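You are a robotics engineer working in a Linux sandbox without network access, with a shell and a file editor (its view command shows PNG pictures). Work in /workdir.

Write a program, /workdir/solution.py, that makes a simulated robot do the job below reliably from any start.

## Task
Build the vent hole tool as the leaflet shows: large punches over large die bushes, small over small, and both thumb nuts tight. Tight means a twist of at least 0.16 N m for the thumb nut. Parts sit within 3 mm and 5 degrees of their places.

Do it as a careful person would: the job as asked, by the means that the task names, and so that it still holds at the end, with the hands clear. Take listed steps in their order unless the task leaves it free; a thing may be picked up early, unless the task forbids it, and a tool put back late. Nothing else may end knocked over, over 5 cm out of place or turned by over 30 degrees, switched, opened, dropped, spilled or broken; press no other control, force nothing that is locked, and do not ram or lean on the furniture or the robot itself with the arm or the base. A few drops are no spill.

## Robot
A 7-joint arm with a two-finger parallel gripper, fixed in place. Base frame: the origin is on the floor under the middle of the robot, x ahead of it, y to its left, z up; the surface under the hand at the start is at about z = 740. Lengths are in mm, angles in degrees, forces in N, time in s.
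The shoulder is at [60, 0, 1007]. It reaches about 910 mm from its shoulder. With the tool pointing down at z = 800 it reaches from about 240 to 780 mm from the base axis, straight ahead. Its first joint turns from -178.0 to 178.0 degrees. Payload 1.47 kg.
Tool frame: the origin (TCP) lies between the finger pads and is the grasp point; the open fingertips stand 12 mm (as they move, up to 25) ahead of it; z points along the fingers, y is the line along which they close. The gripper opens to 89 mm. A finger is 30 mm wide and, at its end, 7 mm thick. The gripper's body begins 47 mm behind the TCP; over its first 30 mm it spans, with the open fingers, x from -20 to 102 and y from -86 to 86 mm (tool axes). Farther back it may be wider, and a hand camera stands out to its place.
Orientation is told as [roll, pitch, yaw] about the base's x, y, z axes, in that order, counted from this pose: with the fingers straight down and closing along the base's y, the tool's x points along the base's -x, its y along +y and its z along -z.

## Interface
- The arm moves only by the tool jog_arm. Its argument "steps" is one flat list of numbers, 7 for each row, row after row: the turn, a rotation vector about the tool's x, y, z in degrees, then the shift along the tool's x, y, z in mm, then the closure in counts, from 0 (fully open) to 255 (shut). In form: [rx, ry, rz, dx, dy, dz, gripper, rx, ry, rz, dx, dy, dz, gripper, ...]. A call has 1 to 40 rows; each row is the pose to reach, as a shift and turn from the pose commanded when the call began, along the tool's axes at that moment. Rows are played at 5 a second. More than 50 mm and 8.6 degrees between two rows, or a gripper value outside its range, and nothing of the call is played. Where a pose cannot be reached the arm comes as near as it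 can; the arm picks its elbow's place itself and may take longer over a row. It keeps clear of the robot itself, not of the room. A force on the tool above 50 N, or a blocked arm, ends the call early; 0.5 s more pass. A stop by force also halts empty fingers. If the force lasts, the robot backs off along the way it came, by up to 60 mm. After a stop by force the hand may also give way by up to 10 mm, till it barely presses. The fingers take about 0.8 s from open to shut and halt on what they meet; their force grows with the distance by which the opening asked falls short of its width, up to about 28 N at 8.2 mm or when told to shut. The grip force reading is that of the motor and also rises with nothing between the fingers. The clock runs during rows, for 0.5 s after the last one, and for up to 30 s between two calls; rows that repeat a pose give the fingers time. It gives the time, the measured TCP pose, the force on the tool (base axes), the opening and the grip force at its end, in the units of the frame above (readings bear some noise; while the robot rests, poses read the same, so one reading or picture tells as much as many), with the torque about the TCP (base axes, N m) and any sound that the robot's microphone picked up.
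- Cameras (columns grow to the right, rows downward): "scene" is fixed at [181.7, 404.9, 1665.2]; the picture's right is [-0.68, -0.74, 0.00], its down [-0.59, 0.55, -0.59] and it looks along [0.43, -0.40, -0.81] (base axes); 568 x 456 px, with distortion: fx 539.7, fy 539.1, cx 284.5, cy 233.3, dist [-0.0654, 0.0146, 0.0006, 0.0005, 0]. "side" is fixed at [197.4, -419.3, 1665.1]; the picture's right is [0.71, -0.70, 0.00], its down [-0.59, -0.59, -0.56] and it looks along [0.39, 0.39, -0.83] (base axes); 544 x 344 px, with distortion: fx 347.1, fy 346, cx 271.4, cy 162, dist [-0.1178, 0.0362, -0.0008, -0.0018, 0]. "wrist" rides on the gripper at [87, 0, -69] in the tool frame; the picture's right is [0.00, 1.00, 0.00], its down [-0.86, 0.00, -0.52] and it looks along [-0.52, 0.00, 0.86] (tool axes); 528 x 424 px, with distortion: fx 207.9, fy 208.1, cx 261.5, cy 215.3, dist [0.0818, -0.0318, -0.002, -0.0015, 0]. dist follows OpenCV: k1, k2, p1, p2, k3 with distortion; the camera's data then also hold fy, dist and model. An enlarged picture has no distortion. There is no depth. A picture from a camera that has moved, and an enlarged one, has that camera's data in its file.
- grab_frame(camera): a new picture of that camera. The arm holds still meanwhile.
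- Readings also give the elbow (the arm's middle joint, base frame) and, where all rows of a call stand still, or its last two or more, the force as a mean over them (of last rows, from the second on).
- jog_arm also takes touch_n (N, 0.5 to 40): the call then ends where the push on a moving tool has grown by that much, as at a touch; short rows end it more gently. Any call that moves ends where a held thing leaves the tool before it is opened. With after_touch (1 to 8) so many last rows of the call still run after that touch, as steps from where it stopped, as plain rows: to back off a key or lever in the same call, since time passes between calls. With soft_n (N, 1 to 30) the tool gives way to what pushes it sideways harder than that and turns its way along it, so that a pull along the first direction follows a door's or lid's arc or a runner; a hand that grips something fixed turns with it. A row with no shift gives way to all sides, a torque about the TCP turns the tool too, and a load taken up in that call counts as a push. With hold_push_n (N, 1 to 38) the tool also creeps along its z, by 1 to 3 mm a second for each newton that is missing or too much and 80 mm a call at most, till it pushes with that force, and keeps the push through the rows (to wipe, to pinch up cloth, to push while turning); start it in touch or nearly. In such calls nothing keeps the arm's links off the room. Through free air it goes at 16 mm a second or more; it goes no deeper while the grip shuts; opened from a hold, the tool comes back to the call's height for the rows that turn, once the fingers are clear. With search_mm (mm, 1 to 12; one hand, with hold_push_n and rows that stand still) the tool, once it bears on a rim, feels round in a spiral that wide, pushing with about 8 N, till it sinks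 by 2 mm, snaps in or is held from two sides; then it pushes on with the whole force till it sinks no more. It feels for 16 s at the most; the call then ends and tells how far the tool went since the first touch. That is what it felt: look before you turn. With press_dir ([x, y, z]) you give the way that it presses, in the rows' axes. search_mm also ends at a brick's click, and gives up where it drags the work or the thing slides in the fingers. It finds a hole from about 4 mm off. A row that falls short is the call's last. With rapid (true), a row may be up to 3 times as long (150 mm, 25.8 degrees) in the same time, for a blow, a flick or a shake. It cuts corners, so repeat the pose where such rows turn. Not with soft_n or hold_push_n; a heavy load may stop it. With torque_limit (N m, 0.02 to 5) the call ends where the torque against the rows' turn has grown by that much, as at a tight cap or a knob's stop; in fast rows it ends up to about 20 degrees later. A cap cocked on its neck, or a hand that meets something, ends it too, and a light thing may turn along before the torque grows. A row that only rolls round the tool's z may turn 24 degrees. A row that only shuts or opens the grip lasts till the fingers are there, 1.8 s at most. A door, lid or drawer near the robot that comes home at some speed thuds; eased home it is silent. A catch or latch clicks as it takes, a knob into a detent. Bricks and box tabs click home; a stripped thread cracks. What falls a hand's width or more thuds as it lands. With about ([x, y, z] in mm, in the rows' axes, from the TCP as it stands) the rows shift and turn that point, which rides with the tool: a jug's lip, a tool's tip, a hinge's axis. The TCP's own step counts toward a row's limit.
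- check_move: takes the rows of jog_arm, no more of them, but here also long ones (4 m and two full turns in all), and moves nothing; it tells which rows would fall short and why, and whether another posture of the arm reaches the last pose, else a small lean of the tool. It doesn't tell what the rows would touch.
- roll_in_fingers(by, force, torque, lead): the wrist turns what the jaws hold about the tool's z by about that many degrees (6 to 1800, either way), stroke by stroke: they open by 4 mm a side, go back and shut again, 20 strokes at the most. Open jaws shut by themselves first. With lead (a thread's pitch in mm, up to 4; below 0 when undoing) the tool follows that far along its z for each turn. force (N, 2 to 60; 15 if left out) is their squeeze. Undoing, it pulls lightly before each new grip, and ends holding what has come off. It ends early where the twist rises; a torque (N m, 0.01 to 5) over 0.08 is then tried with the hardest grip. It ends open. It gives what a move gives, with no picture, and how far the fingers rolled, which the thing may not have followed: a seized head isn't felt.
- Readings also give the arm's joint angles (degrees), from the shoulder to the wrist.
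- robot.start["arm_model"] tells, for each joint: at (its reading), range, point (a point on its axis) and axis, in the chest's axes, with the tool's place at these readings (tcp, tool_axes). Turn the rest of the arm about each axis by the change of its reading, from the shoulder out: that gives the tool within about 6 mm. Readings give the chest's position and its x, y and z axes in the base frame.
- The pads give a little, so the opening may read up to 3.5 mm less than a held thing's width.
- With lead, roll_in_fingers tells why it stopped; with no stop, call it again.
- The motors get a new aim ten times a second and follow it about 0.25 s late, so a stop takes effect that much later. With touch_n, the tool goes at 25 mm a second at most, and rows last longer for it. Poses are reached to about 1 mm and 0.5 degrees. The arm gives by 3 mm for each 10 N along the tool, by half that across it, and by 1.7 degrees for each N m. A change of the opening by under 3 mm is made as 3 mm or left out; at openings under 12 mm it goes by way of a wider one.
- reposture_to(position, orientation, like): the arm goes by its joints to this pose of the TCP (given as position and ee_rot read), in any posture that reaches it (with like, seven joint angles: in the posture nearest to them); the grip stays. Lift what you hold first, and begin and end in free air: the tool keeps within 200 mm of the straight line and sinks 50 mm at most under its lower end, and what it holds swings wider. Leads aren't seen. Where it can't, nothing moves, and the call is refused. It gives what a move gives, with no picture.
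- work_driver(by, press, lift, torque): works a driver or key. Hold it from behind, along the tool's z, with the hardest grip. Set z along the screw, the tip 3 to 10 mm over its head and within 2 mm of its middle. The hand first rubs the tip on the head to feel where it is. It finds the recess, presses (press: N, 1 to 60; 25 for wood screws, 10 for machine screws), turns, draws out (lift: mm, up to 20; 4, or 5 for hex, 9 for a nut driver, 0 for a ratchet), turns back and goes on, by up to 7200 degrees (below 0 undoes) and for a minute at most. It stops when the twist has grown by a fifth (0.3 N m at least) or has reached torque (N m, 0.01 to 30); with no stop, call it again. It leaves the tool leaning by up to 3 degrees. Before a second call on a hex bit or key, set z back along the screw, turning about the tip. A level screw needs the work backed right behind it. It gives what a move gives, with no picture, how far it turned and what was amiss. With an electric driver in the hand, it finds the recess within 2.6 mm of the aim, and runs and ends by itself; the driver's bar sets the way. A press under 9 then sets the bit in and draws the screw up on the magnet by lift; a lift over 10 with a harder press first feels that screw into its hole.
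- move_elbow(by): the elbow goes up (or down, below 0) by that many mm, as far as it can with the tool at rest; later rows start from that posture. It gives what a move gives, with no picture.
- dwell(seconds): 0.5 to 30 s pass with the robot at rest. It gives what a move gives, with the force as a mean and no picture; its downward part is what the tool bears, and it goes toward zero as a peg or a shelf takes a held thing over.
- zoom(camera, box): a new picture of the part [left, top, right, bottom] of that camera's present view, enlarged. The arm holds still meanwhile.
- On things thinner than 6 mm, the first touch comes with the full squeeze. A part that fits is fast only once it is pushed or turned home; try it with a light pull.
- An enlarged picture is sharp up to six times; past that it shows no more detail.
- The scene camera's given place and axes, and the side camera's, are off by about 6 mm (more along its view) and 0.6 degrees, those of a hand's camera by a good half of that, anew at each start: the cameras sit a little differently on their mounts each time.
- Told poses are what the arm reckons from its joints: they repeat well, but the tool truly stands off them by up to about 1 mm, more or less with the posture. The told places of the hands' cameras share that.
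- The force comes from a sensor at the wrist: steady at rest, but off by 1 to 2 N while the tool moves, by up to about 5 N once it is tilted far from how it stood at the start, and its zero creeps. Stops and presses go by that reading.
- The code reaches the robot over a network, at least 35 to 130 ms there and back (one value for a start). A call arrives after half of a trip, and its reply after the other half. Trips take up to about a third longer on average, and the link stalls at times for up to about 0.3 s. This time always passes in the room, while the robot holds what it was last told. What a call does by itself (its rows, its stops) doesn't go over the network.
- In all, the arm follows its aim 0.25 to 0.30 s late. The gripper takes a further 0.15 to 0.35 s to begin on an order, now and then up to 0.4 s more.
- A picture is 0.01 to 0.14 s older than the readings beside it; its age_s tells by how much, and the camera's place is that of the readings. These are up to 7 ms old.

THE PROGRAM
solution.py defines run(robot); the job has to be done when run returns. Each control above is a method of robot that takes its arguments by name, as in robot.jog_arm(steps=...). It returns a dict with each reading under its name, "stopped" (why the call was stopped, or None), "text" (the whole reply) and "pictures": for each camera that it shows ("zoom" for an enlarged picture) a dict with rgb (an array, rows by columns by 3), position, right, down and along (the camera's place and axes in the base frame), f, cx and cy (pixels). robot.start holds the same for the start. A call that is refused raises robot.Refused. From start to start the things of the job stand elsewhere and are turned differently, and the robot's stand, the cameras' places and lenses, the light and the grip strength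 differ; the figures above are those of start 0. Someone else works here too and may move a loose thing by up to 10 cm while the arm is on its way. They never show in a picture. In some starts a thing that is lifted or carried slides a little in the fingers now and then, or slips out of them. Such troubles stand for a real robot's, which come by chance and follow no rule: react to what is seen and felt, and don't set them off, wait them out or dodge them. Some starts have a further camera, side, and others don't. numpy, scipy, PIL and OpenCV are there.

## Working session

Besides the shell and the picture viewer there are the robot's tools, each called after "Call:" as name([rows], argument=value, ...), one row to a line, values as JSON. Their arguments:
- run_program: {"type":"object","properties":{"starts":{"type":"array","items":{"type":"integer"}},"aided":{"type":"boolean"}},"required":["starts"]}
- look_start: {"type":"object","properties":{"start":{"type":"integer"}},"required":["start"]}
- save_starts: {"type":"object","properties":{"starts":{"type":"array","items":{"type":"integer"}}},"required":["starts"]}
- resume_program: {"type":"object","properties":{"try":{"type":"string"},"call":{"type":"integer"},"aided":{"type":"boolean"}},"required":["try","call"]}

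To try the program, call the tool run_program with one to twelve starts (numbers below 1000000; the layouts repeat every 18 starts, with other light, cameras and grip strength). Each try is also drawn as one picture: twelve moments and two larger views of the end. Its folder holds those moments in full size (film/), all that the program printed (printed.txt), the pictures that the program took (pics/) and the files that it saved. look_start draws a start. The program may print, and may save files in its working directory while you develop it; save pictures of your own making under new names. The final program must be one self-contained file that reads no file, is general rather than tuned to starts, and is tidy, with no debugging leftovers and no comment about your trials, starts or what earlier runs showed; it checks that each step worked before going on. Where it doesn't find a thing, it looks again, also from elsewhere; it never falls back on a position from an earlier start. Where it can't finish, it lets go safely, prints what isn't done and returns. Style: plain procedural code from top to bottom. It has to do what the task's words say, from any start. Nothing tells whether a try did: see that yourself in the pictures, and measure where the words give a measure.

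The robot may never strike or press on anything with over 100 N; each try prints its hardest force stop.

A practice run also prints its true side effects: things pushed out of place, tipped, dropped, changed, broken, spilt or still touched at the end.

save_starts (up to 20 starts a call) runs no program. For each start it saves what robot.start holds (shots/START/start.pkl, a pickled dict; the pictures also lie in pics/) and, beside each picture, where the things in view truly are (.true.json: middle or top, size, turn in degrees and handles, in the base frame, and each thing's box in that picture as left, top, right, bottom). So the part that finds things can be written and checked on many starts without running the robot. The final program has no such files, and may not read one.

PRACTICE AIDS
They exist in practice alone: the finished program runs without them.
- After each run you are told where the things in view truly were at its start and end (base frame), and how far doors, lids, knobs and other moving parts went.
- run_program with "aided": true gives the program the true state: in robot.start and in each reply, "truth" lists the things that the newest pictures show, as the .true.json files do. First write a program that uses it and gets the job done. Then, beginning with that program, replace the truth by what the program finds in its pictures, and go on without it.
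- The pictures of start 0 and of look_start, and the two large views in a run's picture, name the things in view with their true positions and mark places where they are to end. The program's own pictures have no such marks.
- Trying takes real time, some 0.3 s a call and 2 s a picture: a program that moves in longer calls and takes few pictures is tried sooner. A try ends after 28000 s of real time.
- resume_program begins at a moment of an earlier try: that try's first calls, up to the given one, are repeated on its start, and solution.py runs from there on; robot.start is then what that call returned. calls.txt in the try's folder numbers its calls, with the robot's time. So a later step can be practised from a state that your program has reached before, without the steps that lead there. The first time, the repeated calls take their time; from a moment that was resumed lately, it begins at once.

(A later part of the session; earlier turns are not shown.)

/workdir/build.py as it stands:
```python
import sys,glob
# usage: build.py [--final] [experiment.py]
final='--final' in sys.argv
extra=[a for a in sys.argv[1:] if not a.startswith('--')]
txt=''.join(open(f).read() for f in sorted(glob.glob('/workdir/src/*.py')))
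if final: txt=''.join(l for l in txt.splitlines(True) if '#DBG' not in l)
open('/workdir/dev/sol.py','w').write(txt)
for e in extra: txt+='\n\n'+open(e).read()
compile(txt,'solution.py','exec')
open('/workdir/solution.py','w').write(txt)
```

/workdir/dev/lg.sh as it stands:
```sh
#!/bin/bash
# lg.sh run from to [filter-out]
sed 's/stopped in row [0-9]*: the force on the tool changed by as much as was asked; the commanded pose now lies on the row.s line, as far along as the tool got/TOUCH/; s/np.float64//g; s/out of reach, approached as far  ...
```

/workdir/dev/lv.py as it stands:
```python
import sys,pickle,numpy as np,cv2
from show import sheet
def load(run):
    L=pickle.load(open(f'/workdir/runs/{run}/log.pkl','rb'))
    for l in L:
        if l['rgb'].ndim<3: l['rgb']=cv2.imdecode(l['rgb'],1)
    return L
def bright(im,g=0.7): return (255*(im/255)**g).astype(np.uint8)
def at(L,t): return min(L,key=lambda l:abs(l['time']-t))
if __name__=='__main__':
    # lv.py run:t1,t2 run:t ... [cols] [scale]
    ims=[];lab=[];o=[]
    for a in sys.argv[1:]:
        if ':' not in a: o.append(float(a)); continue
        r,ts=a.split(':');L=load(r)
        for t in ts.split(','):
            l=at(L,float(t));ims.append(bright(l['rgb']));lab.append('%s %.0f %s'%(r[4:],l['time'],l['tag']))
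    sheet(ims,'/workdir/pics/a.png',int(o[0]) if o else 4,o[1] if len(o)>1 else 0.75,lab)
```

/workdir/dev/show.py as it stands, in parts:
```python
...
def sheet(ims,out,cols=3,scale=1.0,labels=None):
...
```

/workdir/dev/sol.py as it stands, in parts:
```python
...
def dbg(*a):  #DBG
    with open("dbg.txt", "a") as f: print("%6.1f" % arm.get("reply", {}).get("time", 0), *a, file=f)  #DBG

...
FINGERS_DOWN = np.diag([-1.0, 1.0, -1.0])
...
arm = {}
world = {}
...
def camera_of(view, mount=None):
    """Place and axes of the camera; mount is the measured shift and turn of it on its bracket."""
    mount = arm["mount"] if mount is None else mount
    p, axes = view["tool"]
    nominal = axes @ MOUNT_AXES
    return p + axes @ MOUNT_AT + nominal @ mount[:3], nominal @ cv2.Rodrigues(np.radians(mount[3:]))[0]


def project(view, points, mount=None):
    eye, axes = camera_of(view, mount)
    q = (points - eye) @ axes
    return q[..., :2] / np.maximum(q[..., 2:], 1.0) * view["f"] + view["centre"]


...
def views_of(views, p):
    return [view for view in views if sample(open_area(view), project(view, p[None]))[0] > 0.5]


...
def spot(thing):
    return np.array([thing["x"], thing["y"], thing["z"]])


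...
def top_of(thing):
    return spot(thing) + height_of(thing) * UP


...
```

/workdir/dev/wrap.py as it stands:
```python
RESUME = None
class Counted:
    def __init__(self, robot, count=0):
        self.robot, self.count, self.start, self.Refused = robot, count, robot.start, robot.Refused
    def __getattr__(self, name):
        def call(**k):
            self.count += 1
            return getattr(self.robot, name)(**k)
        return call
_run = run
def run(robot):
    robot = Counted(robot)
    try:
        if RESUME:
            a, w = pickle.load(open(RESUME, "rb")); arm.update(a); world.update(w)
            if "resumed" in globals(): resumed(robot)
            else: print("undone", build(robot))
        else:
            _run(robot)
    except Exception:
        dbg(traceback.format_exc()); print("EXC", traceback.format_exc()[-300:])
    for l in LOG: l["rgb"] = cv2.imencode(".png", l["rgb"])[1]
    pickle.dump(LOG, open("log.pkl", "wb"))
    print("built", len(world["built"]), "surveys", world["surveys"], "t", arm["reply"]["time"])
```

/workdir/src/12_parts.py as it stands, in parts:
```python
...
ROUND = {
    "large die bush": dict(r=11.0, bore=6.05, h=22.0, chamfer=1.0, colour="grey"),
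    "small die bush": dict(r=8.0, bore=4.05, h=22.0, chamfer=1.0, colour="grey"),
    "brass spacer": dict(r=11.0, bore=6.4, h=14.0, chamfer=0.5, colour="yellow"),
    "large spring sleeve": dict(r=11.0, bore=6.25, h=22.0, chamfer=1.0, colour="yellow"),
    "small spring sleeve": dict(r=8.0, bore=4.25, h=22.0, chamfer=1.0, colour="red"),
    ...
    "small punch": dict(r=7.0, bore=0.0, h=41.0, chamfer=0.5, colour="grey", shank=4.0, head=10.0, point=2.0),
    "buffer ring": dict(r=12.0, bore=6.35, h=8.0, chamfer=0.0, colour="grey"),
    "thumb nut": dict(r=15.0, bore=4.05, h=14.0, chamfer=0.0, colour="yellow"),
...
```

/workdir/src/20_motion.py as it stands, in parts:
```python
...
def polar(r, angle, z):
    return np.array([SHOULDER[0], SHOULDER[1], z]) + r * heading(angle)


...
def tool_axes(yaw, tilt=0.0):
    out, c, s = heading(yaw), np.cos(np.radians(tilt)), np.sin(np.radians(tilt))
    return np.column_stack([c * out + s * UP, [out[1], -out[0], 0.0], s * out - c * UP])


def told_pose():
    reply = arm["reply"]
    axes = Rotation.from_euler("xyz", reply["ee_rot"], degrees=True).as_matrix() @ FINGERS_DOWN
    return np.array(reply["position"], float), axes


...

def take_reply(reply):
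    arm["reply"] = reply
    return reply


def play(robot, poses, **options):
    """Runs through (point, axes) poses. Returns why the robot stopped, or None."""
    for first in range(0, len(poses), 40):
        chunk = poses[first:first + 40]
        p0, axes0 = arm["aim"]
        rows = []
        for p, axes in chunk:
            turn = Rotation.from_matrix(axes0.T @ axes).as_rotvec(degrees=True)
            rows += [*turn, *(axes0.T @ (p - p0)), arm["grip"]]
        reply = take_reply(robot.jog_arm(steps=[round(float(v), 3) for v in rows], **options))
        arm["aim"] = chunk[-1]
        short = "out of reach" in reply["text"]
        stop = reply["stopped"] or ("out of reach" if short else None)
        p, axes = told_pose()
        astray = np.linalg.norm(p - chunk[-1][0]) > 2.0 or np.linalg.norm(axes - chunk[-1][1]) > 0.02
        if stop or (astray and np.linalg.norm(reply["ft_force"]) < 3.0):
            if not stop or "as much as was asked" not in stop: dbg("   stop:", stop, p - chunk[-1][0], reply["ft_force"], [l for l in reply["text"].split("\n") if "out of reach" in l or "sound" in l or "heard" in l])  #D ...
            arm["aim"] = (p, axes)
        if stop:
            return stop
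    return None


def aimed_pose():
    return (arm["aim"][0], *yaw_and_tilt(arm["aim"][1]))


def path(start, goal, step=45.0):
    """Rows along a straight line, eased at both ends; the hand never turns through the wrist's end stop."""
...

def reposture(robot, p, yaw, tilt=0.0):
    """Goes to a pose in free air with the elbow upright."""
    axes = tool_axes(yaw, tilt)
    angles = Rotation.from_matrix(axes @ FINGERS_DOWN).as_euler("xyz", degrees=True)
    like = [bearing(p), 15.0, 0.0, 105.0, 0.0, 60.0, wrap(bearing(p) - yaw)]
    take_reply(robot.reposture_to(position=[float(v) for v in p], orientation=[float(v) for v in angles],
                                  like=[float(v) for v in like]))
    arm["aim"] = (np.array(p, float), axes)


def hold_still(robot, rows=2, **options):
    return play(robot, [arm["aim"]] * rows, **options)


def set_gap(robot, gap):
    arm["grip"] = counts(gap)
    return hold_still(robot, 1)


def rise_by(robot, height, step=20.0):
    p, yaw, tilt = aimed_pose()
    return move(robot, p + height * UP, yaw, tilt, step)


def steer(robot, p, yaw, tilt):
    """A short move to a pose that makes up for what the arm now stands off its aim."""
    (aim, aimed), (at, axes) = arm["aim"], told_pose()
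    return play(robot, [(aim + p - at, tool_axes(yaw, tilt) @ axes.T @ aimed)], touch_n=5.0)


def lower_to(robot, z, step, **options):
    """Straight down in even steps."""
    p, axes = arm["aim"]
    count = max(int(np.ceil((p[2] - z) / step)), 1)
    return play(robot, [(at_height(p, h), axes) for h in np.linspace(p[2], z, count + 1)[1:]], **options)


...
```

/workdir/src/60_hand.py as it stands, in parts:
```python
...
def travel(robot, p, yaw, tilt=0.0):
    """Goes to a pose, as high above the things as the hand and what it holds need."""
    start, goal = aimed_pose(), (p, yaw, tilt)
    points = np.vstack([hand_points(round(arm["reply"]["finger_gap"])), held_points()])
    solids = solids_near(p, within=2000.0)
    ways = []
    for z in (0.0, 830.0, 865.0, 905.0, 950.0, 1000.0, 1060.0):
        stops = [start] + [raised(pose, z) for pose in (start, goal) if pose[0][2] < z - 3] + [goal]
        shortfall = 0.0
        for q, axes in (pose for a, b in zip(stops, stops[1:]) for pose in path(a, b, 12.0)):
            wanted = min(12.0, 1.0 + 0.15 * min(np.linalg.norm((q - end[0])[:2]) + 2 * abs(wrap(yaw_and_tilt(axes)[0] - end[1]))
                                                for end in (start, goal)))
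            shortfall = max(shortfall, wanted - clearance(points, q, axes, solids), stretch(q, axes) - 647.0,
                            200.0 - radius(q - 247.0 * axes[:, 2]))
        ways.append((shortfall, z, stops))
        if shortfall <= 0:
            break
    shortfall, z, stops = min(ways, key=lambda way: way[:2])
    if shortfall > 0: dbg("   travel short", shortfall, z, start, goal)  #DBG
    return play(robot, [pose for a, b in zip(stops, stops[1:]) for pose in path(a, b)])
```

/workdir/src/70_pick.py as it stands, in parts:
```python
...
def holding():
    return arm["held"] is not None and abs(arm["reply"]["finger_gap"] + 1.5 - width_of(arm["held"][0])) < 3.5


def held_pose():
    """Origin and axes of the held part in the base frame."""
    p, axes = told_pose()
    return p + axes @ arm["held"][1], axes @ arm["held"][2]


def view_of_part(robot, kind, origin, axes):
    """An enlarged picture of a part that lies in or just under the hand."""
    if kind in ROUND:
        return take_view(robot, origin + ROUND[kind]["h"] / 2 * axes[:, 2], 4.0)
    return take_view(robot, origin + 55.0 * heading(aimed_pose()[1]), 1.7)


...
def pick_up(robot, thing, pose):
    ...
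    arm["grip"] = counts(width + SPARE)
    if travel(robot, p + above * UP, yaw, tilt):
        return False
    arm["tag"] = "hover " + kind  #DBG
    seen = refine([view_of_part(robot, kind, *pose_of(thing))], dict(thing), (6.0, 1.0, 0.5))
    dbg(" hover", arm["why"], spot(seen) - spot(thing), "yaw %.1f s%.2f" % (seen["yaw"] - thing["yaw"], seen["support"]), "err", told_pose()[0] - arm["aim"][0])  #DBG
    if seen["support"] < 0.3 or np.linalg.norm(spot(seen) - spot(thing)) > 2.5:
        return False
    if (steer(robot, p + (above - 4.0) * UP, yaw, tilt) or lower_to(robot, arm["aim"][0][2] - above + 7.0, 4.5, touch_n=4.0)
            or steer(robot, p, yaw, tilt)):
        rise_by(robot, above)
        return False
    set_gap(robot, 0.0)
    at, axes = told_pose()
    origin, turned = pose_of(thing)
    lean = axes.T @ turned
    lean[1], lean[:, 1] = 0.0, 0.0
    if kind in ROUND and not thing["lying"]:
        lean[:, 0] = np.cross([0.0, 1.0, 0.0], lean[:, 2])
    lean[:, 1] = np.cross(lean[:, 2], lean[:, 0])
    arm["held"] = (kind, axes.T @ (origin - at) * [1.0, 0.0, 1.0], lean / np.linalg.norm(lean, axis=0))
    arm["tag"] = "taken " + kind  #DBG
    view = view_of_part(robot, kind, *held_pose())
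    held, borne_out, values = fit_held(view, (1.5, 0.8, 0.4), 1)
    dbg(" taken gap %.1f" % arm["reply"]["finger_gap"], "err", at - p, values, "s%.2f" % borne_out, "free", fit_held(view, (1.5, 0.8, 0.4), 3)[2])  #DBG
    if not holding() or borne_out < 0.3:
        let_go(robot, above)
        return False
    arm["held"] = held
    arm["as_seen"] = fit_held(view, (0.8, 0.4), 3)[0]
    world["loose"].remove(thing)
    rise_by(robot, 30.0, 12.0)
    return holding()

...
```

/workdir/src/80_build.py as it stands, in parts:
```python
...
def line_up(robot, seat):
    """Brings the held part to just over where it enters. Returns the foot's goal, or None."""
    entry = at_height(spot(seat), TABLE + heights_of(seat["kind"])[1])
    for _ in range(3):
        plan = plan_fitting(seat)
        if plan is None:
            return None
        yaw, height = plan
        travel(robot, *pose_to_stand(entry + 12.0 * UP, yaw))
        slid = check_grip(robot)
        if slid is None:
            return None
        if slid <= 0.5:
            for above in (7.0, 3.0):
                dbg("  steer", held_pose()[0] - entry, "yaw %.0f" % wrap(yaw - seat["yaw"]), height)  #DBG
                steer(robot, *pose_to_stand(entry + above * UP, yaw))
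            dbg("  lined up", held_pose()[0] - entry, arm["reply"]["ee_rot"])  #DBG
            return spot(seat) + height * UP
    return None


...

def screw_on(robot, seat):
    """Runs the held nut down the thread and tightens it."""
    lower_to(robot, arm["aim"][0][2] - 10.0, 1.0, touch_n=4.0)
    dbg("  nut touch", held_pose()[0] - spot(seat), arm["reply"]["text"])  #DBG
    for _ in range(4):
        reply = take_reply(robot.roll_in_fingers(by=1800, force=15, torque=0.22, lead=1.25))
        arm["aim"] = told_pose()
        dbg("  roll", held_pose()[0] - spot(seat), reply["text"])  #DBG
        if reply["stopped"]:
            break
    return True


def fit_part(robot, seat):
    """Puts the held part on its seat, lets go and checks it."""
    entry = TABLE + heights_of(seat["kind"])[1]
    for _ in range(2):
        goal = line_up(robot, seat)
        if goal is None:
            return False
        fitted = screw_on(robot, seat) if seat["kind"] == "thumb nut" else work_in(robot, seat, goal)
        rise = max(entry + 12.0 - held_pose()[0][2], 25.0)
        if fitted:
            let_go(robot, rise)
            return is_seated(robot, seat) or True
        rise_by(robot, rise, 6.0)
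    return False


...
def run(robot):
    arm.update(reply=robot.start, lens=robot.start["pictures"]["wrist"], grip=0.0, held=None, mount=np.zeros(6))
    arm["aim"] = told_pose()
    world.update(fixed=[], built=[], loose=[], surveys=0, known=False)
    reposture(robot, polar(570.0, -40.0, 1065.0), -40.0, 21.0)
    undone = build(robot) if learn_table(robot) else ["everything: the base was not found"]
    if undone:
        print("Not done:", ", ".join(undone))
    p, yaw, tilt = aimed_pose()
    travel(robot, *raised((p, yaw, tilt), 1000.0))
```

View /workdir/start0/pics/000_scene.png

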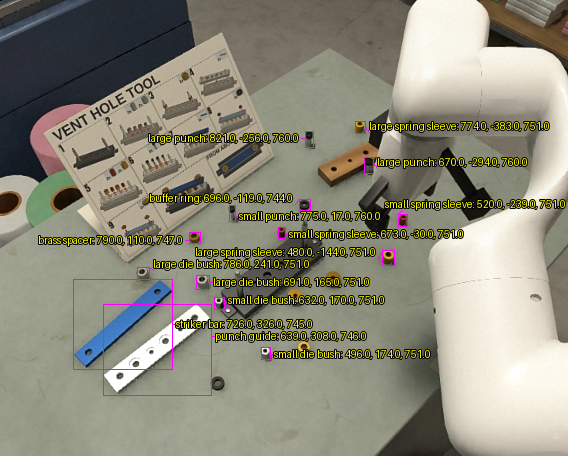

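```bash
cd /workdir; ls runs; ls runs/010_start1 | head -40; grep STEP runs/010_start1/dbg.txt | tail -4;  grep STEP runs/010_start3/dbg.txt | tail -2; grep STEP runs/010_start7/dbg.txt | tail -2; W=200 dev/lg.sh 010_start1 0 99999 | tail -60; nproc; free -g
```

```text
002_start0
003_start0
005_start0
006_start0
007_start0
007_start11
007_start15
007_start8
008_start1
008_start4
009_start1
009_start2
009_start4
010_start1
010_start10
010_start3
010_start4
010_start5
010_start7
011_start3
calls.txt
dbg.txt
film
film.png
log.pkl
pics
printed.txt
solution.py
state00.pkl
state01.pkl
state02.pkl
state03.pkl
state04.pkl
state05.pkl
state06.pkl
state07.pkl
state08.pkl
state09.pkl
state10.pkl
state11.pkl
state12.pkl
state13.pkl
state14.pkl
state15.pkl
state16.pkl
 424.7 STEP 13 small punch call 289
 451.2 STEP 14 large punch call 308
 478.3 STEP 15 striker bar call 327
 507.5 STEP 16 buffer ring call 346
 614.1 STEP 15 striker bar call 448
 643.6 STEP 16 buffer ring call 467
 472.2 STEP 15 striker bar call 347
 517.8 STEP 16 buffer ring call 383
 370.0   help {'hold_push_n': 6.0} [ 1.94  0.42 30.91] [-0.4, 1.2, 6.1] None
 371.6   down [ 2.    0.04 30.91] [0.3, 0.9, 0.8] [-0.5, 0.1, 127.1]
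 388.8   help {'hold_push_n': 10.0, 'search_mm': 2.5} [ 1.5   1.33 24.6 ] [1.2, -0.3, 7.4] None
 392.2   down [-0.18  2.07  5.5 ] [0.3, -0.2, 1.5] [0.2, -0.1, 127.3]
 393.8   help {'hold_push_n': 12.0} [ 0.02  1.17 -2.1 ] [-4.0, -1.6, 12.3] None
 393.8   down [ 0.02  1.17 -2.1 ] [-4.0, -1.6, 12.3] [-0.1, 0.0, 127.2]
 398.8    stop: None [ 0.4  1.5 -4.9] [0.4, 0.5, 0.7] []
 398.8  seated [-0.05  1.6   0.  ] s0.61
 398.8 STEP 12 large punch call 270
 401.4  look large punch 678.8,-141.2,740.0 y0.0 s0.70 -> ['large punch 679.2,-140.8,740.0 y0.0 s0.94', 'small punch 681.6,-140.7,740.0 y0.0 s0.46']
 403.5  hover (6.0, (0.0), 0, 0.0, 0.0, (32.5), True) [-0.22 -0.55  0.  ] yaw 0.0 s0.65 err [-0.98 -0.43 -0.39]
 408.1  taken gap 17.9 err [-0.18  0.37 -0.09] [0.25] s0.55 free [ 0.04 -0.21  0.14]
 412.8  held [-0.4  -0.45  0.27] s0.70 slid 0.07 gap 17.9
 414.7   lined up [-1.05  0.25  3.8 ] [0.3, -0.3, 119.6]
 420.8   down [ 0.2   0.47 -0.1 ] [0.2, 0.7, 0.9] [0.3, -0.2, 119.6]
 424.7  seated [0.39 0.46 0.  ] s0.62
 424.7 STEP 13 small punch call 289
 427.2  look small punch 673.3,-194.9,740.0 y0.0 s0.70 -> ['small punch 673.3,-194.8,740.0 y0.0 s0.95', 'large punch 671.2,-197.0,740.0 y0.0 s0.33']
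 429.3  hover (6.0, (0.0), 0, 0.0, 0.0, (32.5), True) [ 0.35 -0.18  0.  ] yaw 0.0 s0.73 err [-0.54  0.37 -0.13]
 433.8  taken gap 14.1 err [ 0.26 -0.13  0.47] [0.06] s0.50 free [0.3  0.28 0.42]
 439.4  held [0.4  0.39 0.7 ] s0.63 slid 0.20 gap 14.1
 441.3   lined up [ 0.5  -0.47  2.2 ] [-0.1, 0.2, 105.1]
 446.9   down [ 0.21 -0.3  -0.3 ] [-1.1, 0.7, 4.5] [0.0, 0.2, 105.1]
 448.5    stop: None [-1.24 -0.32  2.51] [0.8, 0.6, 0.4] []
 451.2    stop: None [-0.1 -0.2 -2.8] [1.1, 0.8, 0.8] []
 451.2  seated [ 0.11 -0.38  0.  ] s0.59
 451.2 STEP 14 large punch call 308
 453.8  look large punch 551.6,-299.1,740.0 y0.0 s0.68 -> ['large punch 552.0,-299.3,740.0 y0.0 s0.92', 'small punch 554.0,-299.4,740.0 y0.0 s0.40']
 455.9  hover (6.0, (0.0), 0, 0.0, 0.0, (32.5), True) [-0.25 -0.04  0.  ] yaw 0.0 s0.74 err [ 0.11  0.96 -0.99]
 460.1  taken gap 17.6 err [-0.39 -0.34  0.91] [-0.04] s0.66 free [-0.17 -0.11  0.31]
 466.4  held [-0.18 -0.17  0.33] s0.84 slid 0.02 gap 17.6
 468.2   lined up [-0.04  0.19  2.9 ] [0.4, 0.5, 119.8]
 474.2   down [ 0.26 -0.21 -0.1 ] [0.8, 0.2, 1.1] [0.4, 0.5, 119.8]
 478.3  seated [0.51 0.03 0.  ] s0.64
 478.3 STEP 15 striker bar call 327
 482.1  look striker bar 641.2,186.8,740.0 y95.4 s0.92 -> ['striker bar 641.4,187.4,740.0 y95.2 s0.92', 'striker bar 641.4,187.4,740.0 y275.2 s0.92']
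 485.6  hover (6.0, 0.0, 77, 0.0, 0.0, (2.0), True) [-0.38 -0.52  0.  ] yaw -0.2 s0.91 err [-0.57 -0.21 -0.04]
 489.8  taken gap 33.9 err [-0.57 -0.21  0.66] [-0.39] s0.90 free [-0.29 -1.97  1.2 ]
 498.8  held [-0.56 -1.91 -0.16] s0.91 slid 0.00 gap 33.9
 500.6   lined up [-0.33  1.05  2.6 ] [0.2, -0.5, 89.7]
 503.6   down [-0.03  0.3   0.1 ] [0.7, 0.6, -0.9] [0.2, -0.4, 89.7]
 507.5  seated [0.26 0.46 0.  ] s0.92
 507.5 STEP 16 buffer ring call 346
 511.2  look buffer ring 636.1,10.1,740.0 y0.0 s0.81 -> ['buffer ring 636.1,10.5,740.0 y0.0 s0.83', 'large die bush 637.5,10.5,740.0 y0.0 s0.68']
 513.3  hover (6.0, (0.0), 0, 0.0, 0.0, (2.0), True) [-0.07 -0.29  0.  ] yaw 0.0 s0.44 err [-0.53  0.3  -0.75]
 517.7  taken gap 15.7 err [ 0.07 -0.7   0.65] [-0.51] s0.12 free [-4.84 -5.02  0.62]
 533.9    stop: None [ 0.48  1.99 -1.  ] [0.4, 0.5, 0.5] []
 545.6  look buffer ring 636.6,10.0,740.0 y0.0 s0.83 -> ['buffer ring 636.4,9.9,740.0 y0.0 s0.82', 'large die bush 637.9,9.9,740.0 y0.0 s0.67']
 547.6  hover (6.0, (0.0), 0, 0.0, 0.0, (2.0), True) [ 0.37 -0.17  0.  ] yaw 0.0 s0.40 err [-0.12 -0.32 -1.35]
 552.0  taken gap 15.7 err [-0.72 -0.02 -0.35] [0.23] s0.13 free [-2.28 -2.11  1.94]
 580.6  look buffer ring 636.0,9.2,740.0 y0.0 s0.75 -> ['buffer ring 636.0,9.9,740.0 y0.0 s0.82', 'large die bush 637.6,9.9,740.0 y0.0 s0.71']
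 582.7  hover (6.0, (0.0), 0, 0.0, 0.0, (2.0), True) [ 0.19 -0.11  0.  ] yaw 0.0 s0.43 err [ 0.3  -0.41 -0.95]
 587.1  taken gap 15.2 err [-0.1  -0.21  0.75] [0.15] s0.13 free [-1.78 -2.31  0.68]
 616.0  look buffer ring 636.5,9.6,740.0 y0.0 s0.85 -> ['buffer ring 636.9,9.6,740.0 y0.0 s0.82', 'large die bush 638.5,9.7,740.0 y0.0 s0.71']
 618.2  hover (6.0, (0.0), 0, 0.0, 0.0, (2.0), True) [-0.15  0.1   0.  ] yaw 0.0 s0.49 err [ 0.2   0.49 -1.85]
 622.8  taken gap 15.2 err [ 0.1  -0.21  0.55] [-0.15] s0.11 free [-5.54 -5.19 -1.29]
 630.5    stop: None [ 1.05 -0.77 -1.6 ] [0.4, 0.4, 0.4] []
 652.0  look buffer ring 636.1,10.0,740.0 y0.0 s0.78 -> ['buffer ring 636.4,10.2,740.0 y0.0 s0.81', 'large die bush 637.9,10.2,740.0 y0.0 s0.67']
 654.3  hover (6.0, (0.0), 0, 0.0, 0.0, (2.0), True) [ 0.43 -0.33  0.  ] yaw 0.0 s0.44 err [-0.28  0.04 -1.95]
 658.9  taken gap 15.2 err [-0.38 -0.16  1.05] [-0.4] s0.08 free [-4.51 -4.74 -1.32]
2
               total        used        free      shared  buff/cache   available
Mem:               3           0           3           0           0           3
Swap:              0           0           0
```

```bash
cd /workdir/dev; python3 lv.py 010_start1:507.5,511.2,513.3,517.7,545.6,552 3 0.9; ls; cat show.py; sed -n 1,60p t4.py
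```

```text
__pycache__
cal1.pkl
cal4.pkl
e_ins.py
e_servo.py
e_survey.py
he0.pkl
lg.sh
lib0.py
lv.py
m1.py
m2.py
m3.py
m4.py
m5.py
meas.py
show.py
sol.py
t1.py
t2.py
t3.py
t4.py
t5.py
wrap.py
import sys,pickle
import numpy as np, cv2
def sheet(ims,out,cols=3,scale=1.0,labels=None):
    ims=[cv2.resize(np.ascontiguousarray(i),None,fx=scale,fy=scale,interpolation=cv2.INTER_AREA if scale<1 else cv2.INTER_CUBIC) if scale!=1 else np.ascontiguousarray(i).copy() for i in ims]
    W=max(i.shape[1] for i in ims);H=max(i.shape[0] for i in ims)
    rows=(len(ims)+cols-1)//cols
    M=np.zeros((rows*H,cols*W,3),np.uint8)
    for k,i in enumerate(ims):
        if labels: cv2.putText(i,str(labels[k]),(3,14),cv2.FONT_HERSHEY_SIMPLEX,0.5,(255,0,255),1,cv2.LINE_AA)
        M[(k//cols)*H:(k//cols)*H+i.shape[0],(k%cols)*W:(k%cols)*W+i.shape[1]]=i
    cv2.imwrite(out,M[:,:,::-1])
import sol; from sol import *
from show import sheet
def overlay(v,outline,origin,axes,s=1):
    im=cv2.resize(v['rgb'],None,fx=s,fy=s,interpolation=cv2.INTER_CUBIC)
    im=(im*(0.6+0.4*cv2.resize(open_area(v),None,fx=s,fy=s))[...,None]).astype(float)
    im=(255*(im/255)**0.7).astype(np.uint8)
    P,T=outline((camera_of(v)[0]-origin)@axes)
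    for u in project(v,origin+P@axes.T):
        if np.abs(u).max()<5000: cv2.circle(im,tuple(int(round(((c+.5)*s-.5)*16)) for c in u),14,(0,255,255),-1,cv2.LINE_AA,4)
    return im
if __name__=='__main__':
  ims=[]
  for s in (1,4):
    L=pickle.load(open(f'../runs/008_start{s}/log.pkl','rb'))
    arm['mount'],b=pickle.load(open(f'cal{s}.pkl','rb'))
    k=-1
    for v in L:
        if v['tag']=='look':
            k+=1;kind=('large die bush','small die bush')[k]
            t=refine([v],new_thing(kind,*v['target'][:2]),(8.0,1.5,.8,.5));print('look',spot(t),t['support'])
        if v['tag'] in('heldA','heldB','heldC'):
            p,A=v['tool']
            if v['tag']=='heldA': o=A.T@(spot(t)-p); print('  predicted',o)
            def place(q,p=p,A=A):
                q=list(q)+[0]*4
                R=A@Rotation.from_rotvec([0,np.radians(q[2]),0]).as_matrix()@np.diag([1,-1,-1.])
                return p+A@[q[0],q[3],q[1]]+R@[0,0,-22],R
            out=outline_of(kind)
            q=fit_edges([v],out,lambda q:place([q[0],o[2]-22,0,q[1]]),[o[0],0],(6.0,1.0,.5,.3))
            q2=fit_edges([v],out,place,[q[0],o[2]-22,0,q[1]],(1.0,.5,.3,.3))
            q3=fit_edges([v],out,lambda r:place([r[0],r[1],0,r[2]]),[q[0],o[2]-22,q[1]],(1.0,.5,.3,.3))
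            print('  ',v['tag'],'z fixed',q,'free',q2+[0,22,0,0],'nopitch',q3+[0,22,0],round(support([v],out,*place(q2)),2), 'world',place([q[0],o[2]-22,0,q[1]])[0])
            ims.append(overlay(v,out,*place(q2)))
        if v['tag']=='wide':
            bb=refine([v],dict(b,z=740.),(2.,1.,.5));print('   wide',spot(bb),bb['yaw'],bb['support'],'vs',spot(b))
  sheet(ims[:6]+ims[9:],'../pics/a.png',3,0.9)
```

View /workdir/pics/a.png

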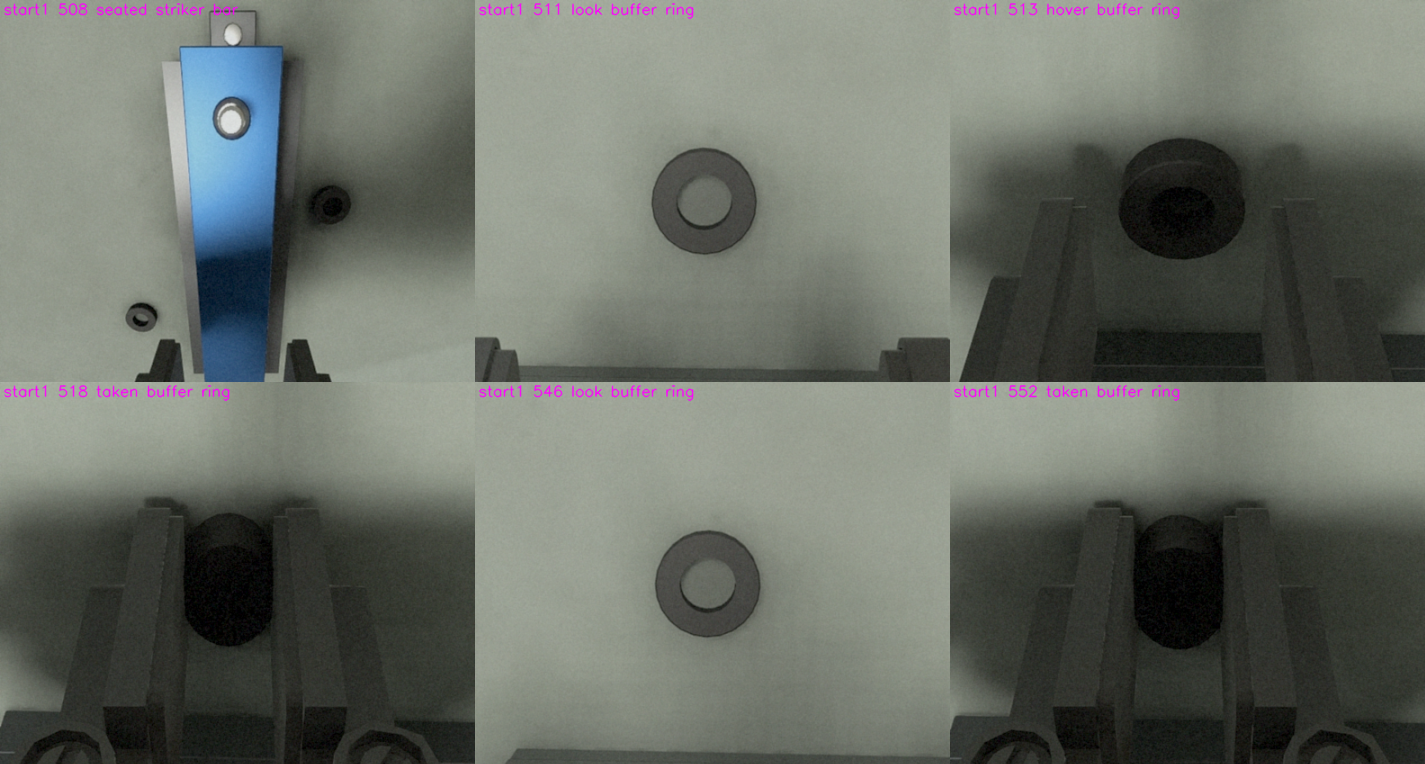

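```bash
cd /workdir/dev; cat > v1.py <<'E'
import sol; from sol import *
from lv import load,bright
from show import sheet
ims=[]
for run in ('010_start1','010_start3','010_start7'):
    a,w=pickle.load(open(f'../runs/{run}/state00.pkl','rb')); arm.update(a)
    L=load(run)
    for t in w['loose']:
        if t['kind']=='thumb nut':
            c=[]
            for v in L:
                if views_of([v],top_of(t)):
                    s=v['f']/np.linalg.norm(camera_of(v)[0]-top_of(t)); e=camera_of(v)[0]-top_of(t)
                    c.append((s*(1+np.hypot(*e[:2])/np.linalg.norm(e)),id(v),v))
            for s,_,v in sorted(c,reverse=True)[:2]:
                u=project(v,top_of(t)[None])[0]; s=v['f']/np.linalg.norm(camera_of(v)[0]-top_of(t))
                im=cv2.getRectSubPix(v['rgb'],(int(50*s),int(50*s)),tuple(map(float,u)))
                ims.append(bright(cv2.resize(im,(240,240),interpolation=cv2.INTER_CUBIC)))
sheet(ims,'../pics/a.png',6)
E
cd ..; python3 build.py dev/wrap.py; cd dev; python3 v1.py; ls ../pics
```

```text
a.png
b.png
ov0.png
ov1.png
ov2.png
```

View /workdir/pics/a.png

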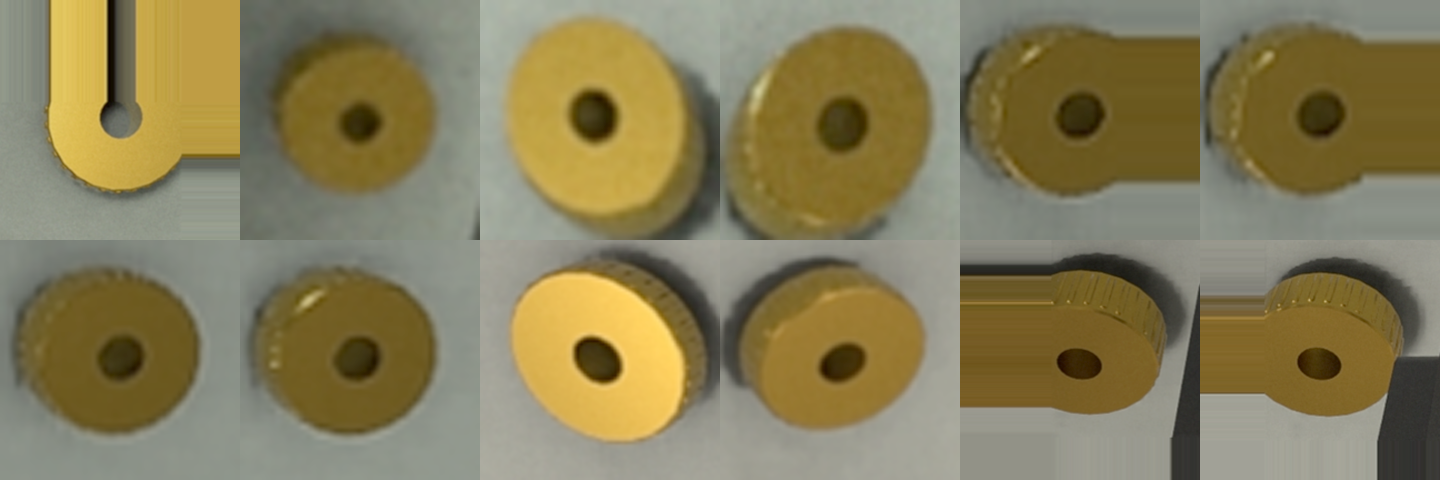

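```bash
cd /workdir; grep -h "stop:" runs/010_*/dbg.txt | grep -v "stop: None" | cut -c1-200 | head -20; grep -h "travel short" runs/010_*/dbg.txt | cut -c1-200 | head; cd dev; cat > v2.py <<'E'
from lv import load
import numpy as np
np.set_printoptions(precision=0,suppress=True,linewidth=200)
for run in ('010_start1','010_start3','010_start7','010_start10'):
    L=load(run); J=np.array([l['joints'] for l in L])
    print(run,J.min(0),J.max(0)); print(J[::6,2])
E
python3 v2.py; cd ..; W=200 dev/lg.sh 010_start1 355 392 "oblong"; cat dev/e_servo.py | head -50
```

```text
  85.2    stop: stopped in row 5: it sank and bears again, or is held from two sides; the commanded pose is now the measured one [ -1.4   0.1 -11.6] [-0.2, 0.2, 1.2] []
 389.3    stop: stopped in row 5: it sank and bears again, or is held from two sides; the commanded pose is now the measured one [ -0.9   0.  -33.2] [0.0, 0.7, -2.6] []
 583.2    stop: stopped in row 5: it sank and bears again, or is held from two sides; the commanded pose is now the measured one [ -2.1   2.  -31.6] [0.6, -0.2, 0.7] []
 282.3    stop: stopped in row 5: it sank and bears again, or is held from two sides; the commanded pose is now the measured one [-1.2 -0.4 -0.5] [1.2, 0.4, -2.6] []
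 312.5    stop: stopped in row 5: it sank and bears again, or is held from two sides; the commanded pose is now the measured one [-0.1  0.3 -0.4] [0.3, 1.8, -2.5] []
 497.6    stop: stopped in row 5: the held thing left the tool; the commanded pose is now the measured one [-66.84  43.46  -8.9 ] [0.2, 0.6, -0.3] []
 201.7    stop: stopped in row 5: the held thing left the tool; the commanded pose is now the measured one [-0.95 -0.14  0.05] [0.3, -0.4, 0.3] []
 683.9    travel short 5.978520257825063 830.0 (array([ 794.26, -287.79,  897.14]), np.float64(-21.40272113346208), np.float64(25.000000000000004)) (array([ 812.44, -298.47,  791.05]), np.float64(8.47
 720.1    travel short 5.998581841145911 830.0 (array([ 794.43, -288.56,  897.14]), np.float64(-21.44980478073263), np.float64(25.000000000000004)) (array([ 812.94, -298.31,  791.05]), np.float64(8.49
 756.6    travel short 5.983861923851459 830.0 (array([ 794.97, -288.83,  897.14]), np.float64(-21.45422158282328), np.float64(25.000000000000004)) (array([ 813.47, -298.95,  791.05]), np.float64(8.47
010_start1 [ -29.  -60. -152.   56.  -55.   16. -120.] [156.  62.  36. 160.  36.  79. 111.]
[ -11.    8.   27.    6.  -27.  -19.   -4.  -40.  -26.  -10.  -35.  -36.  -60. -133. -122. -135. -143. -136. -123. -106. -100. -139. -130. -115. -103. -134. -109.  -92. -140. -136. -119. -108.]
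010_start3 [ -46.  -25.  -54.   40.  -33.   13. -114.] [ 54.  74.  50. 164.  37.  77. 118.]
[  7.  24.  42.  32.   6.  -4.   3. -14. -20.   1.  21. -28.  -6.  14. -35. -13.   8. -10. -21.  -1.  -0. -17.  -8. -11. -20.  -9. -29. -36. -54. -39. -18.   3.   1. -19.   2.  22. -26.  -5.  16.
   4. -21.   0.  20.]
010_start7 [ -39.  -41.  -24.   38.  -34.    6. -105.] [ 30.  82.  56. 164.  25.  82. 118.]
[ -4.  14.  33.  20.   6.  12.  18.  -6.  12.   6.  25.  43.  33.  10.   1.   7. -15. -15.  -3.   6.  10.   0.  -5.  14.  33. -12.   7.  27.  -6. -14.   6.  25. -21.  -1.  19. -10.]
010_start10 [-36. -14. -39.  39. -27.  14. -95.] [ 60.  75.  41. 136.  30.  91. 130.]
[ -4.  14.  33.  16.   6.   5.   6. -17.  -3. -20. -38.  -3. -21. -39.  15.  -3. -22.  15.  -4. -22.  21.   2. -17.   4.]
 357.9  taken gap 13.6 err [-0.33 -0.22  0.17] [0.1] s0.48 free [-0.05 -0.12  0.45]
 364.8  held [-0.2  -0.22  0.22] s0.49 slid 0.17 gap 13.6
 364.8   steer [-0.34  0.45 12.  ] yaw -142 0.0
 365.8   steer [-0.46 -0.29  6.7 ] yaw -142 0.0
 366.6   lined up [ 0.7  -0.16  3.31] [-0.5, 0.1, 127.2]
 368.4   down [ 0.8   0.94 31.01] [0.3, 0.9, 1.4] [-0.5, 0.1, 127.2]
 370.0   help {'hold_push_n': 6.0} [ 1.94  0.42 30.91] [-0.4, 1.2, 6.1] None
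 371.6   down [ 2.    0.04 30.91] [0.3, 0.9, 0.8] [-0.5, 0.1, 127.1]
 388.8   help {'hold_push_n': 10.0, 'search_mm': 2.5} [ 1.5   1.33 24.6 ] [1.2, -0.3, 7.4] None
def err():
    p, a = told_pose()
    return np.r_[p - arm["aim"][0], Rotation.from_matrix(a @ arm["aim"][1].T).as_rotvec(degrees=True)]
def note(tag):
    dbg("%-8s" % tag, err(), np.array(arm["reply"]["joint angles"]))
def raw(robot, poses, **o):
    p0, axes0 = arm["aim"]; rows = []
    for p, axes in poses:
        rows += [*Rotation.from_matrix(axes0.T @ axes).as_rotvec(degrees=True), *(axes0.T @ (p - p0)), arm["grip"]]
    take_reply(robot.jog_arm(steps=[round(float(v), 3) for v in rows], **o)); arm["aim"] = poses[-1]
def run(robot):
    arm.update(reply=robot.start, grip=0.0, mount=np.zeros(6)); arm["aim"] = told_pose()
    reposture(robot, polar(500, -40, 1065), -40, 21)
    for k, (yaw, mode) in enumerate(((120, ""), (-105, ""), (120, "elbow"), (-105, "elbow"), (120, "repo"), (-105, "repo"))):
        raw(robot, path(aimed_pose(), (polar(600, 30 if k % 2 else -35, 980), 0, 0)))
        P = np.array([560, 20, 980.])
        raw(robot, path(aimed_pose(), (P, yaw, 0))); note("long")
        if mode == "elbow": take_reply(robot.move_elbow(by=100)); note("elbow")
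        if mode == "repo": reposture(robot, P, yaw, 0); note("repo")
        A = tool_axes(yaw)
        for i in range(4):
            P = P - 2 * UP; raw(robot, [(P, A)]); note("2")
        for i in range(2):
            raw(robot, [(P - 1 * UP, A), (P - 2 * UP, A), (P - 3 * UP, A), (P - 3 * UP, A)]); P = P - 3 * UP; note("1x3")
        for i in range(2):
            raw(robot, [(P - d * UP, A) for d in (.4, .8, 1.2, 1.6, 2, 2.4, 2.8)], touch_n=5); P = P - 2.8 * UP; note(".4x7")
        for i in range(2):
            P = P - 6 * UP; raw(robot, [(P, A)], touch_n=5); note("6t")
```

```bash
cd /workdir; grep -A1 "long" runs/011_start3/dbg.txt | cut -c1-200; cat runs/011_start3/calls.txt | grep -i "elbow\|repos" | cut -c1-200; W=200 dev/lg.sh 010_start10 190 215 "oblong" ; grep -B6 -A3 "left the tool" runs/010_start4/dbg.txt | cut -c1-200
```

```text
   9.9 long     [ 0.3  -0.2  -0.1  -0.14  0.04 -0.  ] [ -22.3    6.    25.7  108.3   -3.    66.4 -115.5]
  10.8 2        [ 0.3  -0.4  -0.4  -0.14  0.04  0.2 ] [ -22.3    6.1   25.7  108.5   -3.1   66.  -115.6]
--
  29.9 long     [ 0.1  -0.2   0.1   0.17 -0.15  0.1 ] [  1.7   5.2   0.6 108.5   0.2  66.1 107.1]
  30.7 2        [-0.3  -0.2  -0.1   0.17 -0.15  0.2 ] [  1.6   5.3   0.6 108.8   0.1  65.8 107. ]
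--
  50.1 long     [-0.4   0.4   0.   -0.19  0.12 -0.1 ] [ -16.8    5.8   20.1  108.3   -2.4   66.5 -115.8]
  51.0 elbow    [-0.3   0.2   0.3  -0.19  0.12 -0.1 ] [ -16.8    5.8   20.1  108.3   -2.4   66.5 -115.8]
--
  71.0 long     [ 0.2  -0.5   0.2  -0.17  0.15  0.1 ] [  5.4   5.5  -3.2 108.1   0.2  66.5 107. ]
  72.0 elbow    [ 0.3  -0.1   0.2  -0.17  0.15  0.2 ] [  5.4   5.6  -3.2 108.1   0.1  66.5 107. ]
--
  92.0 long     [-0.3   0.3   0.   -0.19  0.12 -0.  ] [ -14.1    5.7   17.2  108.3   -2.1   66.4 -116.1]
  93.0 repo     [-0.2  -0.5   0.   -0.19  0.12 -0.2 ] [  -4.9    5.5    7.5  108.3   -0.9   66.4 -116.9]
--
 113.2 long     [ 0.   -0.1  -0.2   0.07 -0.12 -0.  ] [ 14.1   5.4 -12.3 108.5   1.3  66.1 106.3]
 114.1 repo     [ 0.1   0.1  -0.1   0.07 -0.12  0.1 ] [ 14.1   5.4 -12.3 108.5   1.3  66.1 106.3]
1 3.3 s reposture_to
28 51.0 s move_elbow
41 72.0 s move_elbow
54 93.0 s reposture_to
67 114.1 s reposture_to
 199.3 stock ['base 559.9,200.0,740.0 y89.9 s0.64', 'rack 698.6,-92.3,740.0 y98.1 s0.88', 'leaflet 793.3,199.6,740.0 y90.0 s0.79', 'punch guide 608.5,464.7,740.0 y82.3 s0.72', 'striker bar 717.7,433.3
 214.0  look large die bush 613.7,276.5,740.0 y0.0 s0.81 -> ['large punch 615.5,277.3,740.0 y0.0 s0.75', 'large die bush 613.6,276.5,740.0 y0.0 s0.68']
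 214.0  no grasp
 481.3   down [0.41 0.81 0.1 ] [0.4, 0.6, 0.3] [-0.1, 0.0, -127.6]
 485.6  seated [-0.09  0.44  0.  ] s0.69
 485.6 STEP 12 large punch call 339
 488.1  look large punch 466.8,46.5,740.0 y0.0 s0.73 -> ['large punch 466.7,46.0,740.0 y0.0 s0.95', 'small punch 468.6,45.1,740.0 y0.0 s0.41']
 490.2  hover (6.0, np.float64(0.0), 0, 0.0, 0.0, np.float64(32.5), True) [ 0.27 -0.01  0.  ] yaw 0.0 s0.68 err [-0.69 -0.86 -0.89]
 494.4  taken gap 17.6 err [ 0.31 -0.06  0.31] [0.25] s0.58 free [-0.64 -1.    0.21]
 497.6    stop: stopped in row 5: the held thing left the tool; the commanded pose is now the measured one [-66.84  43.46  -8.9 ] [0.2, 0.6, -0.3] []
 512.0 oblong rack [(685, -304, 83, 0.87), (685, -303, 262, 0.55), (679, -347, 82, 0.36), (679, -349, 263, 0.57), (690, -261, 82, 0.3), (691, -258, 262, 0.52)]
 512.0 oblong striker bar [(357, 198, 87, 0.87), (357, 198, 267, 0.87), (341, 197, 278, 0.3), (374, 195, 75, 0.3)]
 512.0 stock ['base 560.3,0.2,740.0 y90.0 s0.69', 'rack 684.7,-303.6,740.0 y82.5 s0.87', 'leaflet 793.5,0.2,740.0 y90.0 s0.78', 'striker bar 356.7,197.9,740.0 y267.2 s0.87', 'thumb nut 578.6,-355.4,74
```

```bash
cd /workdir; python3 - <<'E'
import re
def sub(f,a,b,n=1):
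    s=open(f).read(); assert a in s,(f,a); open(f,'w').write(s.replace(a,b,n))
def cut(f,start,end,new):
    s=open(f).read(); i=s.index(start); j=s.index(end,i) if end else len(s); open(f,'w').write(s[:i]+new+s[j:])
M='src/20_motion.py'
cut(M,'def take_reply','def aimed_pose','''def take_reply(reply):
    """After a call that ends where it will, the aim is known only as well as the arm tells its pose."""
    arm["reply"] = reply
    arm["aim"], arm["exact"] = told_pose(), False
    return reply


def play(robot, poses, **options):
    """Runs through (point, axes) poses. Returns why the robot stopped, or None."""
    for first in range(0, len(poses), 40):
        chunk = poses[first:first + 40]
        (p0, axes0), exact = arm["aim"], arm["exact"]
        rows = []
        for p, axes in chunk:
            turn = Rotation.from_matrix(axes0.T @ axes).as_rotvec(degrees=True)
            rows += [*turn, *(axes0.T @ (p - p0)), arm["grip"]]
        reply = take_reply(robot.jog_arm(steps=[round(float(v), 3) for v in rows], **options))
        stop = reply["stopped"] or ("out of reach" if "out of reach" in reply["text"] else None)
        if stop and "as much as was asked" not in stop: dbg("   stop:", stop, told_pose()[0] - chunk[-1][0], reply["ft_force"])  #DBG
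        if "sound" in reply or "heard" in reply["text"]: dbg("   sound:", reply.get("sound"), reply["text"][-150:].replace("\\n", " | "))  #DBG
        if stop or "hold_push_n" in options:
            return stop
        arm["aim"], arm["exact"] = chunk[-1], exact
    return None


''')
cut(M,'def reposture','def hold_still','''def reposture(robot, p, yaw, tilt, like):
    """Goes to a pose in free air by the joints, in the posture nearest to like."""
    axes = tool_axes(yaw, tilt)
    angles = Rotation.from_matrix(axes @ FINGERS_DOWN).as_euler("xyz", degrees=True)
    try:
        reply = take_reply(robot.reposture_to(position=[float(v) for v in p], orientation=[float(v) for v in angles],
                                              like=[float(v) for v in like]))
    except robot.Refused as e:
        dbg("   refused", e)  #DBG
        return "refused"
    if not reply["stopped"]:
        arm["aim"], arm["exact"] = (np.array(p, float), axes), True
    return reply["stopped"]


def stand_upright(robot, angle):
    """Brings the hand high above the table, with the elbow up and the joints far from their ends."""
    return reposture(robot, polar(500.0, angle, 1065.0), angle, 21.0, [angle, 15.0, 0.0, 105.0, 0.0, 60.0, 0.0])


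''')
cut(M,'def steer','def lower_to','')
sub('src/60_hand.py','''    return play(robot, [pose for a, b in zip(stops, stops[1:]) for pose in path(a, b)])
''','''    stop = play(robot, [pose for a, b in zip(stops, stops[1:]) for pose in path(a, b)])
    if not stop and not arm["exact"]:
        reposture(robot, p, yaw, tilt, arm["reply"]["joint angles"])
    return stop
''')
P='src/70_pick.py'
cut(P,'    if (steer(robot','    at, axes = told_pose()','''    if lower_to(robot, p[2] + 5.0, 4.5, touch_n=4.0) or lower_to(robot, p[2], 2.5, touch_n=4.0):
        rise_by(robot, above)
        return False
    set_gap(robot, ROUND.get(kind, {}).get("grip", 0.0))
''')
sub('src/12_parts.py','h=8.0, chamfer=0.0, colour="grey")','h=8.0, chamfer=0.0, colour="grey", grip=22.6)')
sub(P,'''    if not holding() or borne_out < 0.3:''','''    if not holding() or borne_out < 0.15:''')
B='src/80_build.py'
cut(B,'            for above in (7.0, 3.0):','            dbg("  lined','''            lower_to(robot, arm["aim"][0][2] - 9.0, 3.0, touch_n=5.0)
''')
cut(B,'def screw_on','def fit_part','''def screw_on(robot, seat):
    """Runs the held nut down the thread and tightens it."""
    lower_to(robot, arm["aim"][0][2] - 10.0, 1.0, touch_n=4.0)
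    dbg("  nut touch", held_pose()[0] - spot(seat), arm["reply"]["text"], list(arm["reply"]))  #DBG
    for _ in range(5):
        reply = take_reply(robot.roll_in_fingers(by=1800, force=15, torque=0.22, lead=1.25))
        dbg("  roll", held_pose()[0] - spot(seat), reply["text"], {k: v for k, v in reply.items() if k != "text"})  #DBG
        view_of_part(robot, seat["kind"], *held_pose())
        if reply["stopped"]:
            break
    return True


''')
cut(B,'    arm.update(reply=robot.start','    undone =','''    arm.update(lens=robot.start["pictures"]["wrist"], grip=0.0, held=None, mount=np.zeros(6))
    world.update(fixed=[], built=[], loose=[], surveys=0, known=False)
    take_reply(robot.start)
    stand_upright(robot, -40.0)
''')
E
sed -i 's#^RESUME = .*#RESUME = "/workdir/runs/010_start1/state16.pkl"#; s#arm.update(a); world.update(w)#arm.update(a); world.update(w); take_reply(robot.start)#' dev/wrap.py; python3 build.py dev/wrap.py; sed -n 344,348p runs/010_start1/calls.txt
```

```text
344 505.6 s jog_arm
345 507.5 s jog_arm
346 507.6 s zoom
347 511.2 s jog_arm
348 511.3 s zoom
```

Call:
resume_program(try="010_start1", call=346)

```text
start 1: the program ran to its end; ended at 979 s after 136 calls; force stops 0; side effects: none; picture: runs/012_start1/film.png
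truly, at the start (base frame, mm): large die bush middle [672.0, -47.0, 751.0], turned 34.0 degrees; large spring sleeve middle [412.0, -220.0, 751.0], turned 116.0 degrees; large punch middle [551.0, -299.0, 760.0], turned 79.0 degrees; small die bush middle [723.0, -57.0, 751.0], turned 70.0 degrees; small spring sleeve middle [486.0, -278.0, 751.0], turned 163.0 degrees; small punch middle [368.0, -463.0, 760.0], turned 154.0 degrees; large die bush middle [422.0, 377.0, 751.0], turned 160.0 degrees; large spring sleeve middle [540.0, -340.0, 751.0], turned 176.0 degrees; large punch middle [678.0, -140.0, 760.0], turned 149.0 degrees; small die bush middle [568.0, 384.0, 751.0], turned 119.0 degrees; small spring sleeve middle [617.0, -239.0, 751.0], turned 57.0 degrees; small punch middle [673.0, -194.0, 760.0], turned -33.0 degrees; punch guide middle [443.0, 182.0, 746.0], turned -157.0 degrees; striker bar middle [641.0, 187.0, 745.0], turned -85.0 degrees; brass spacer middle [755.0, -4.0, 747.0], turned -137.0 degrees; buffer ring middle [635.0, 11.0, 744.0], turned 48.0 degrees
truly, at the end (base frame, mm): large die bush middle [560.0, -66.0, 761.0], turned -22.0 degrees; large spring sleeve middle [560.0, 0.0, 796.0], turned 73.0 degrees; large punch middle [560.0, 0.0, 796.0], turned 50.0 degrees; small die bush middle [559.0, -100.0, 761.0], turned 163.0 degrees; small spring sleeve middle [560.0, -34.0, 796.0], turned 107.0 degrees; small punch middle [560.0, -99.0, 796.0], turned 154.0 degrees; large die bush middle [561.0, 0.0, 761.0], turned 21.0 degrees; large spring sleeve middle [560.0, -65.0, 796.0], turned 160.0 degrees; large punch middle [560.0, -65.0, 796.0], turned 101.0 degrees; small die bush middle [560.0, -34.0, 761.0], turned -9.0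 degrees; small spring sleeve middle [560.0, -99.0, 796.0], turned 145.0 degrees; punch guide middle [560.0, -50.0, 782.0], turned -90.0 degrees; striker bar middle [560.0, -50.0, 822.0], turned 90.0 degrees; brass spacer middle [560.0, -134.0, 769.0], turned -95.0 degrees; buffer ring middle [560.0, -134.0, 831.0], turned 27.0 degrees; brass spacer middle [560.0, 34.0, 769.0], turned -13.0 degrees
undone []
built 20 surveys 2 t 978.4
```

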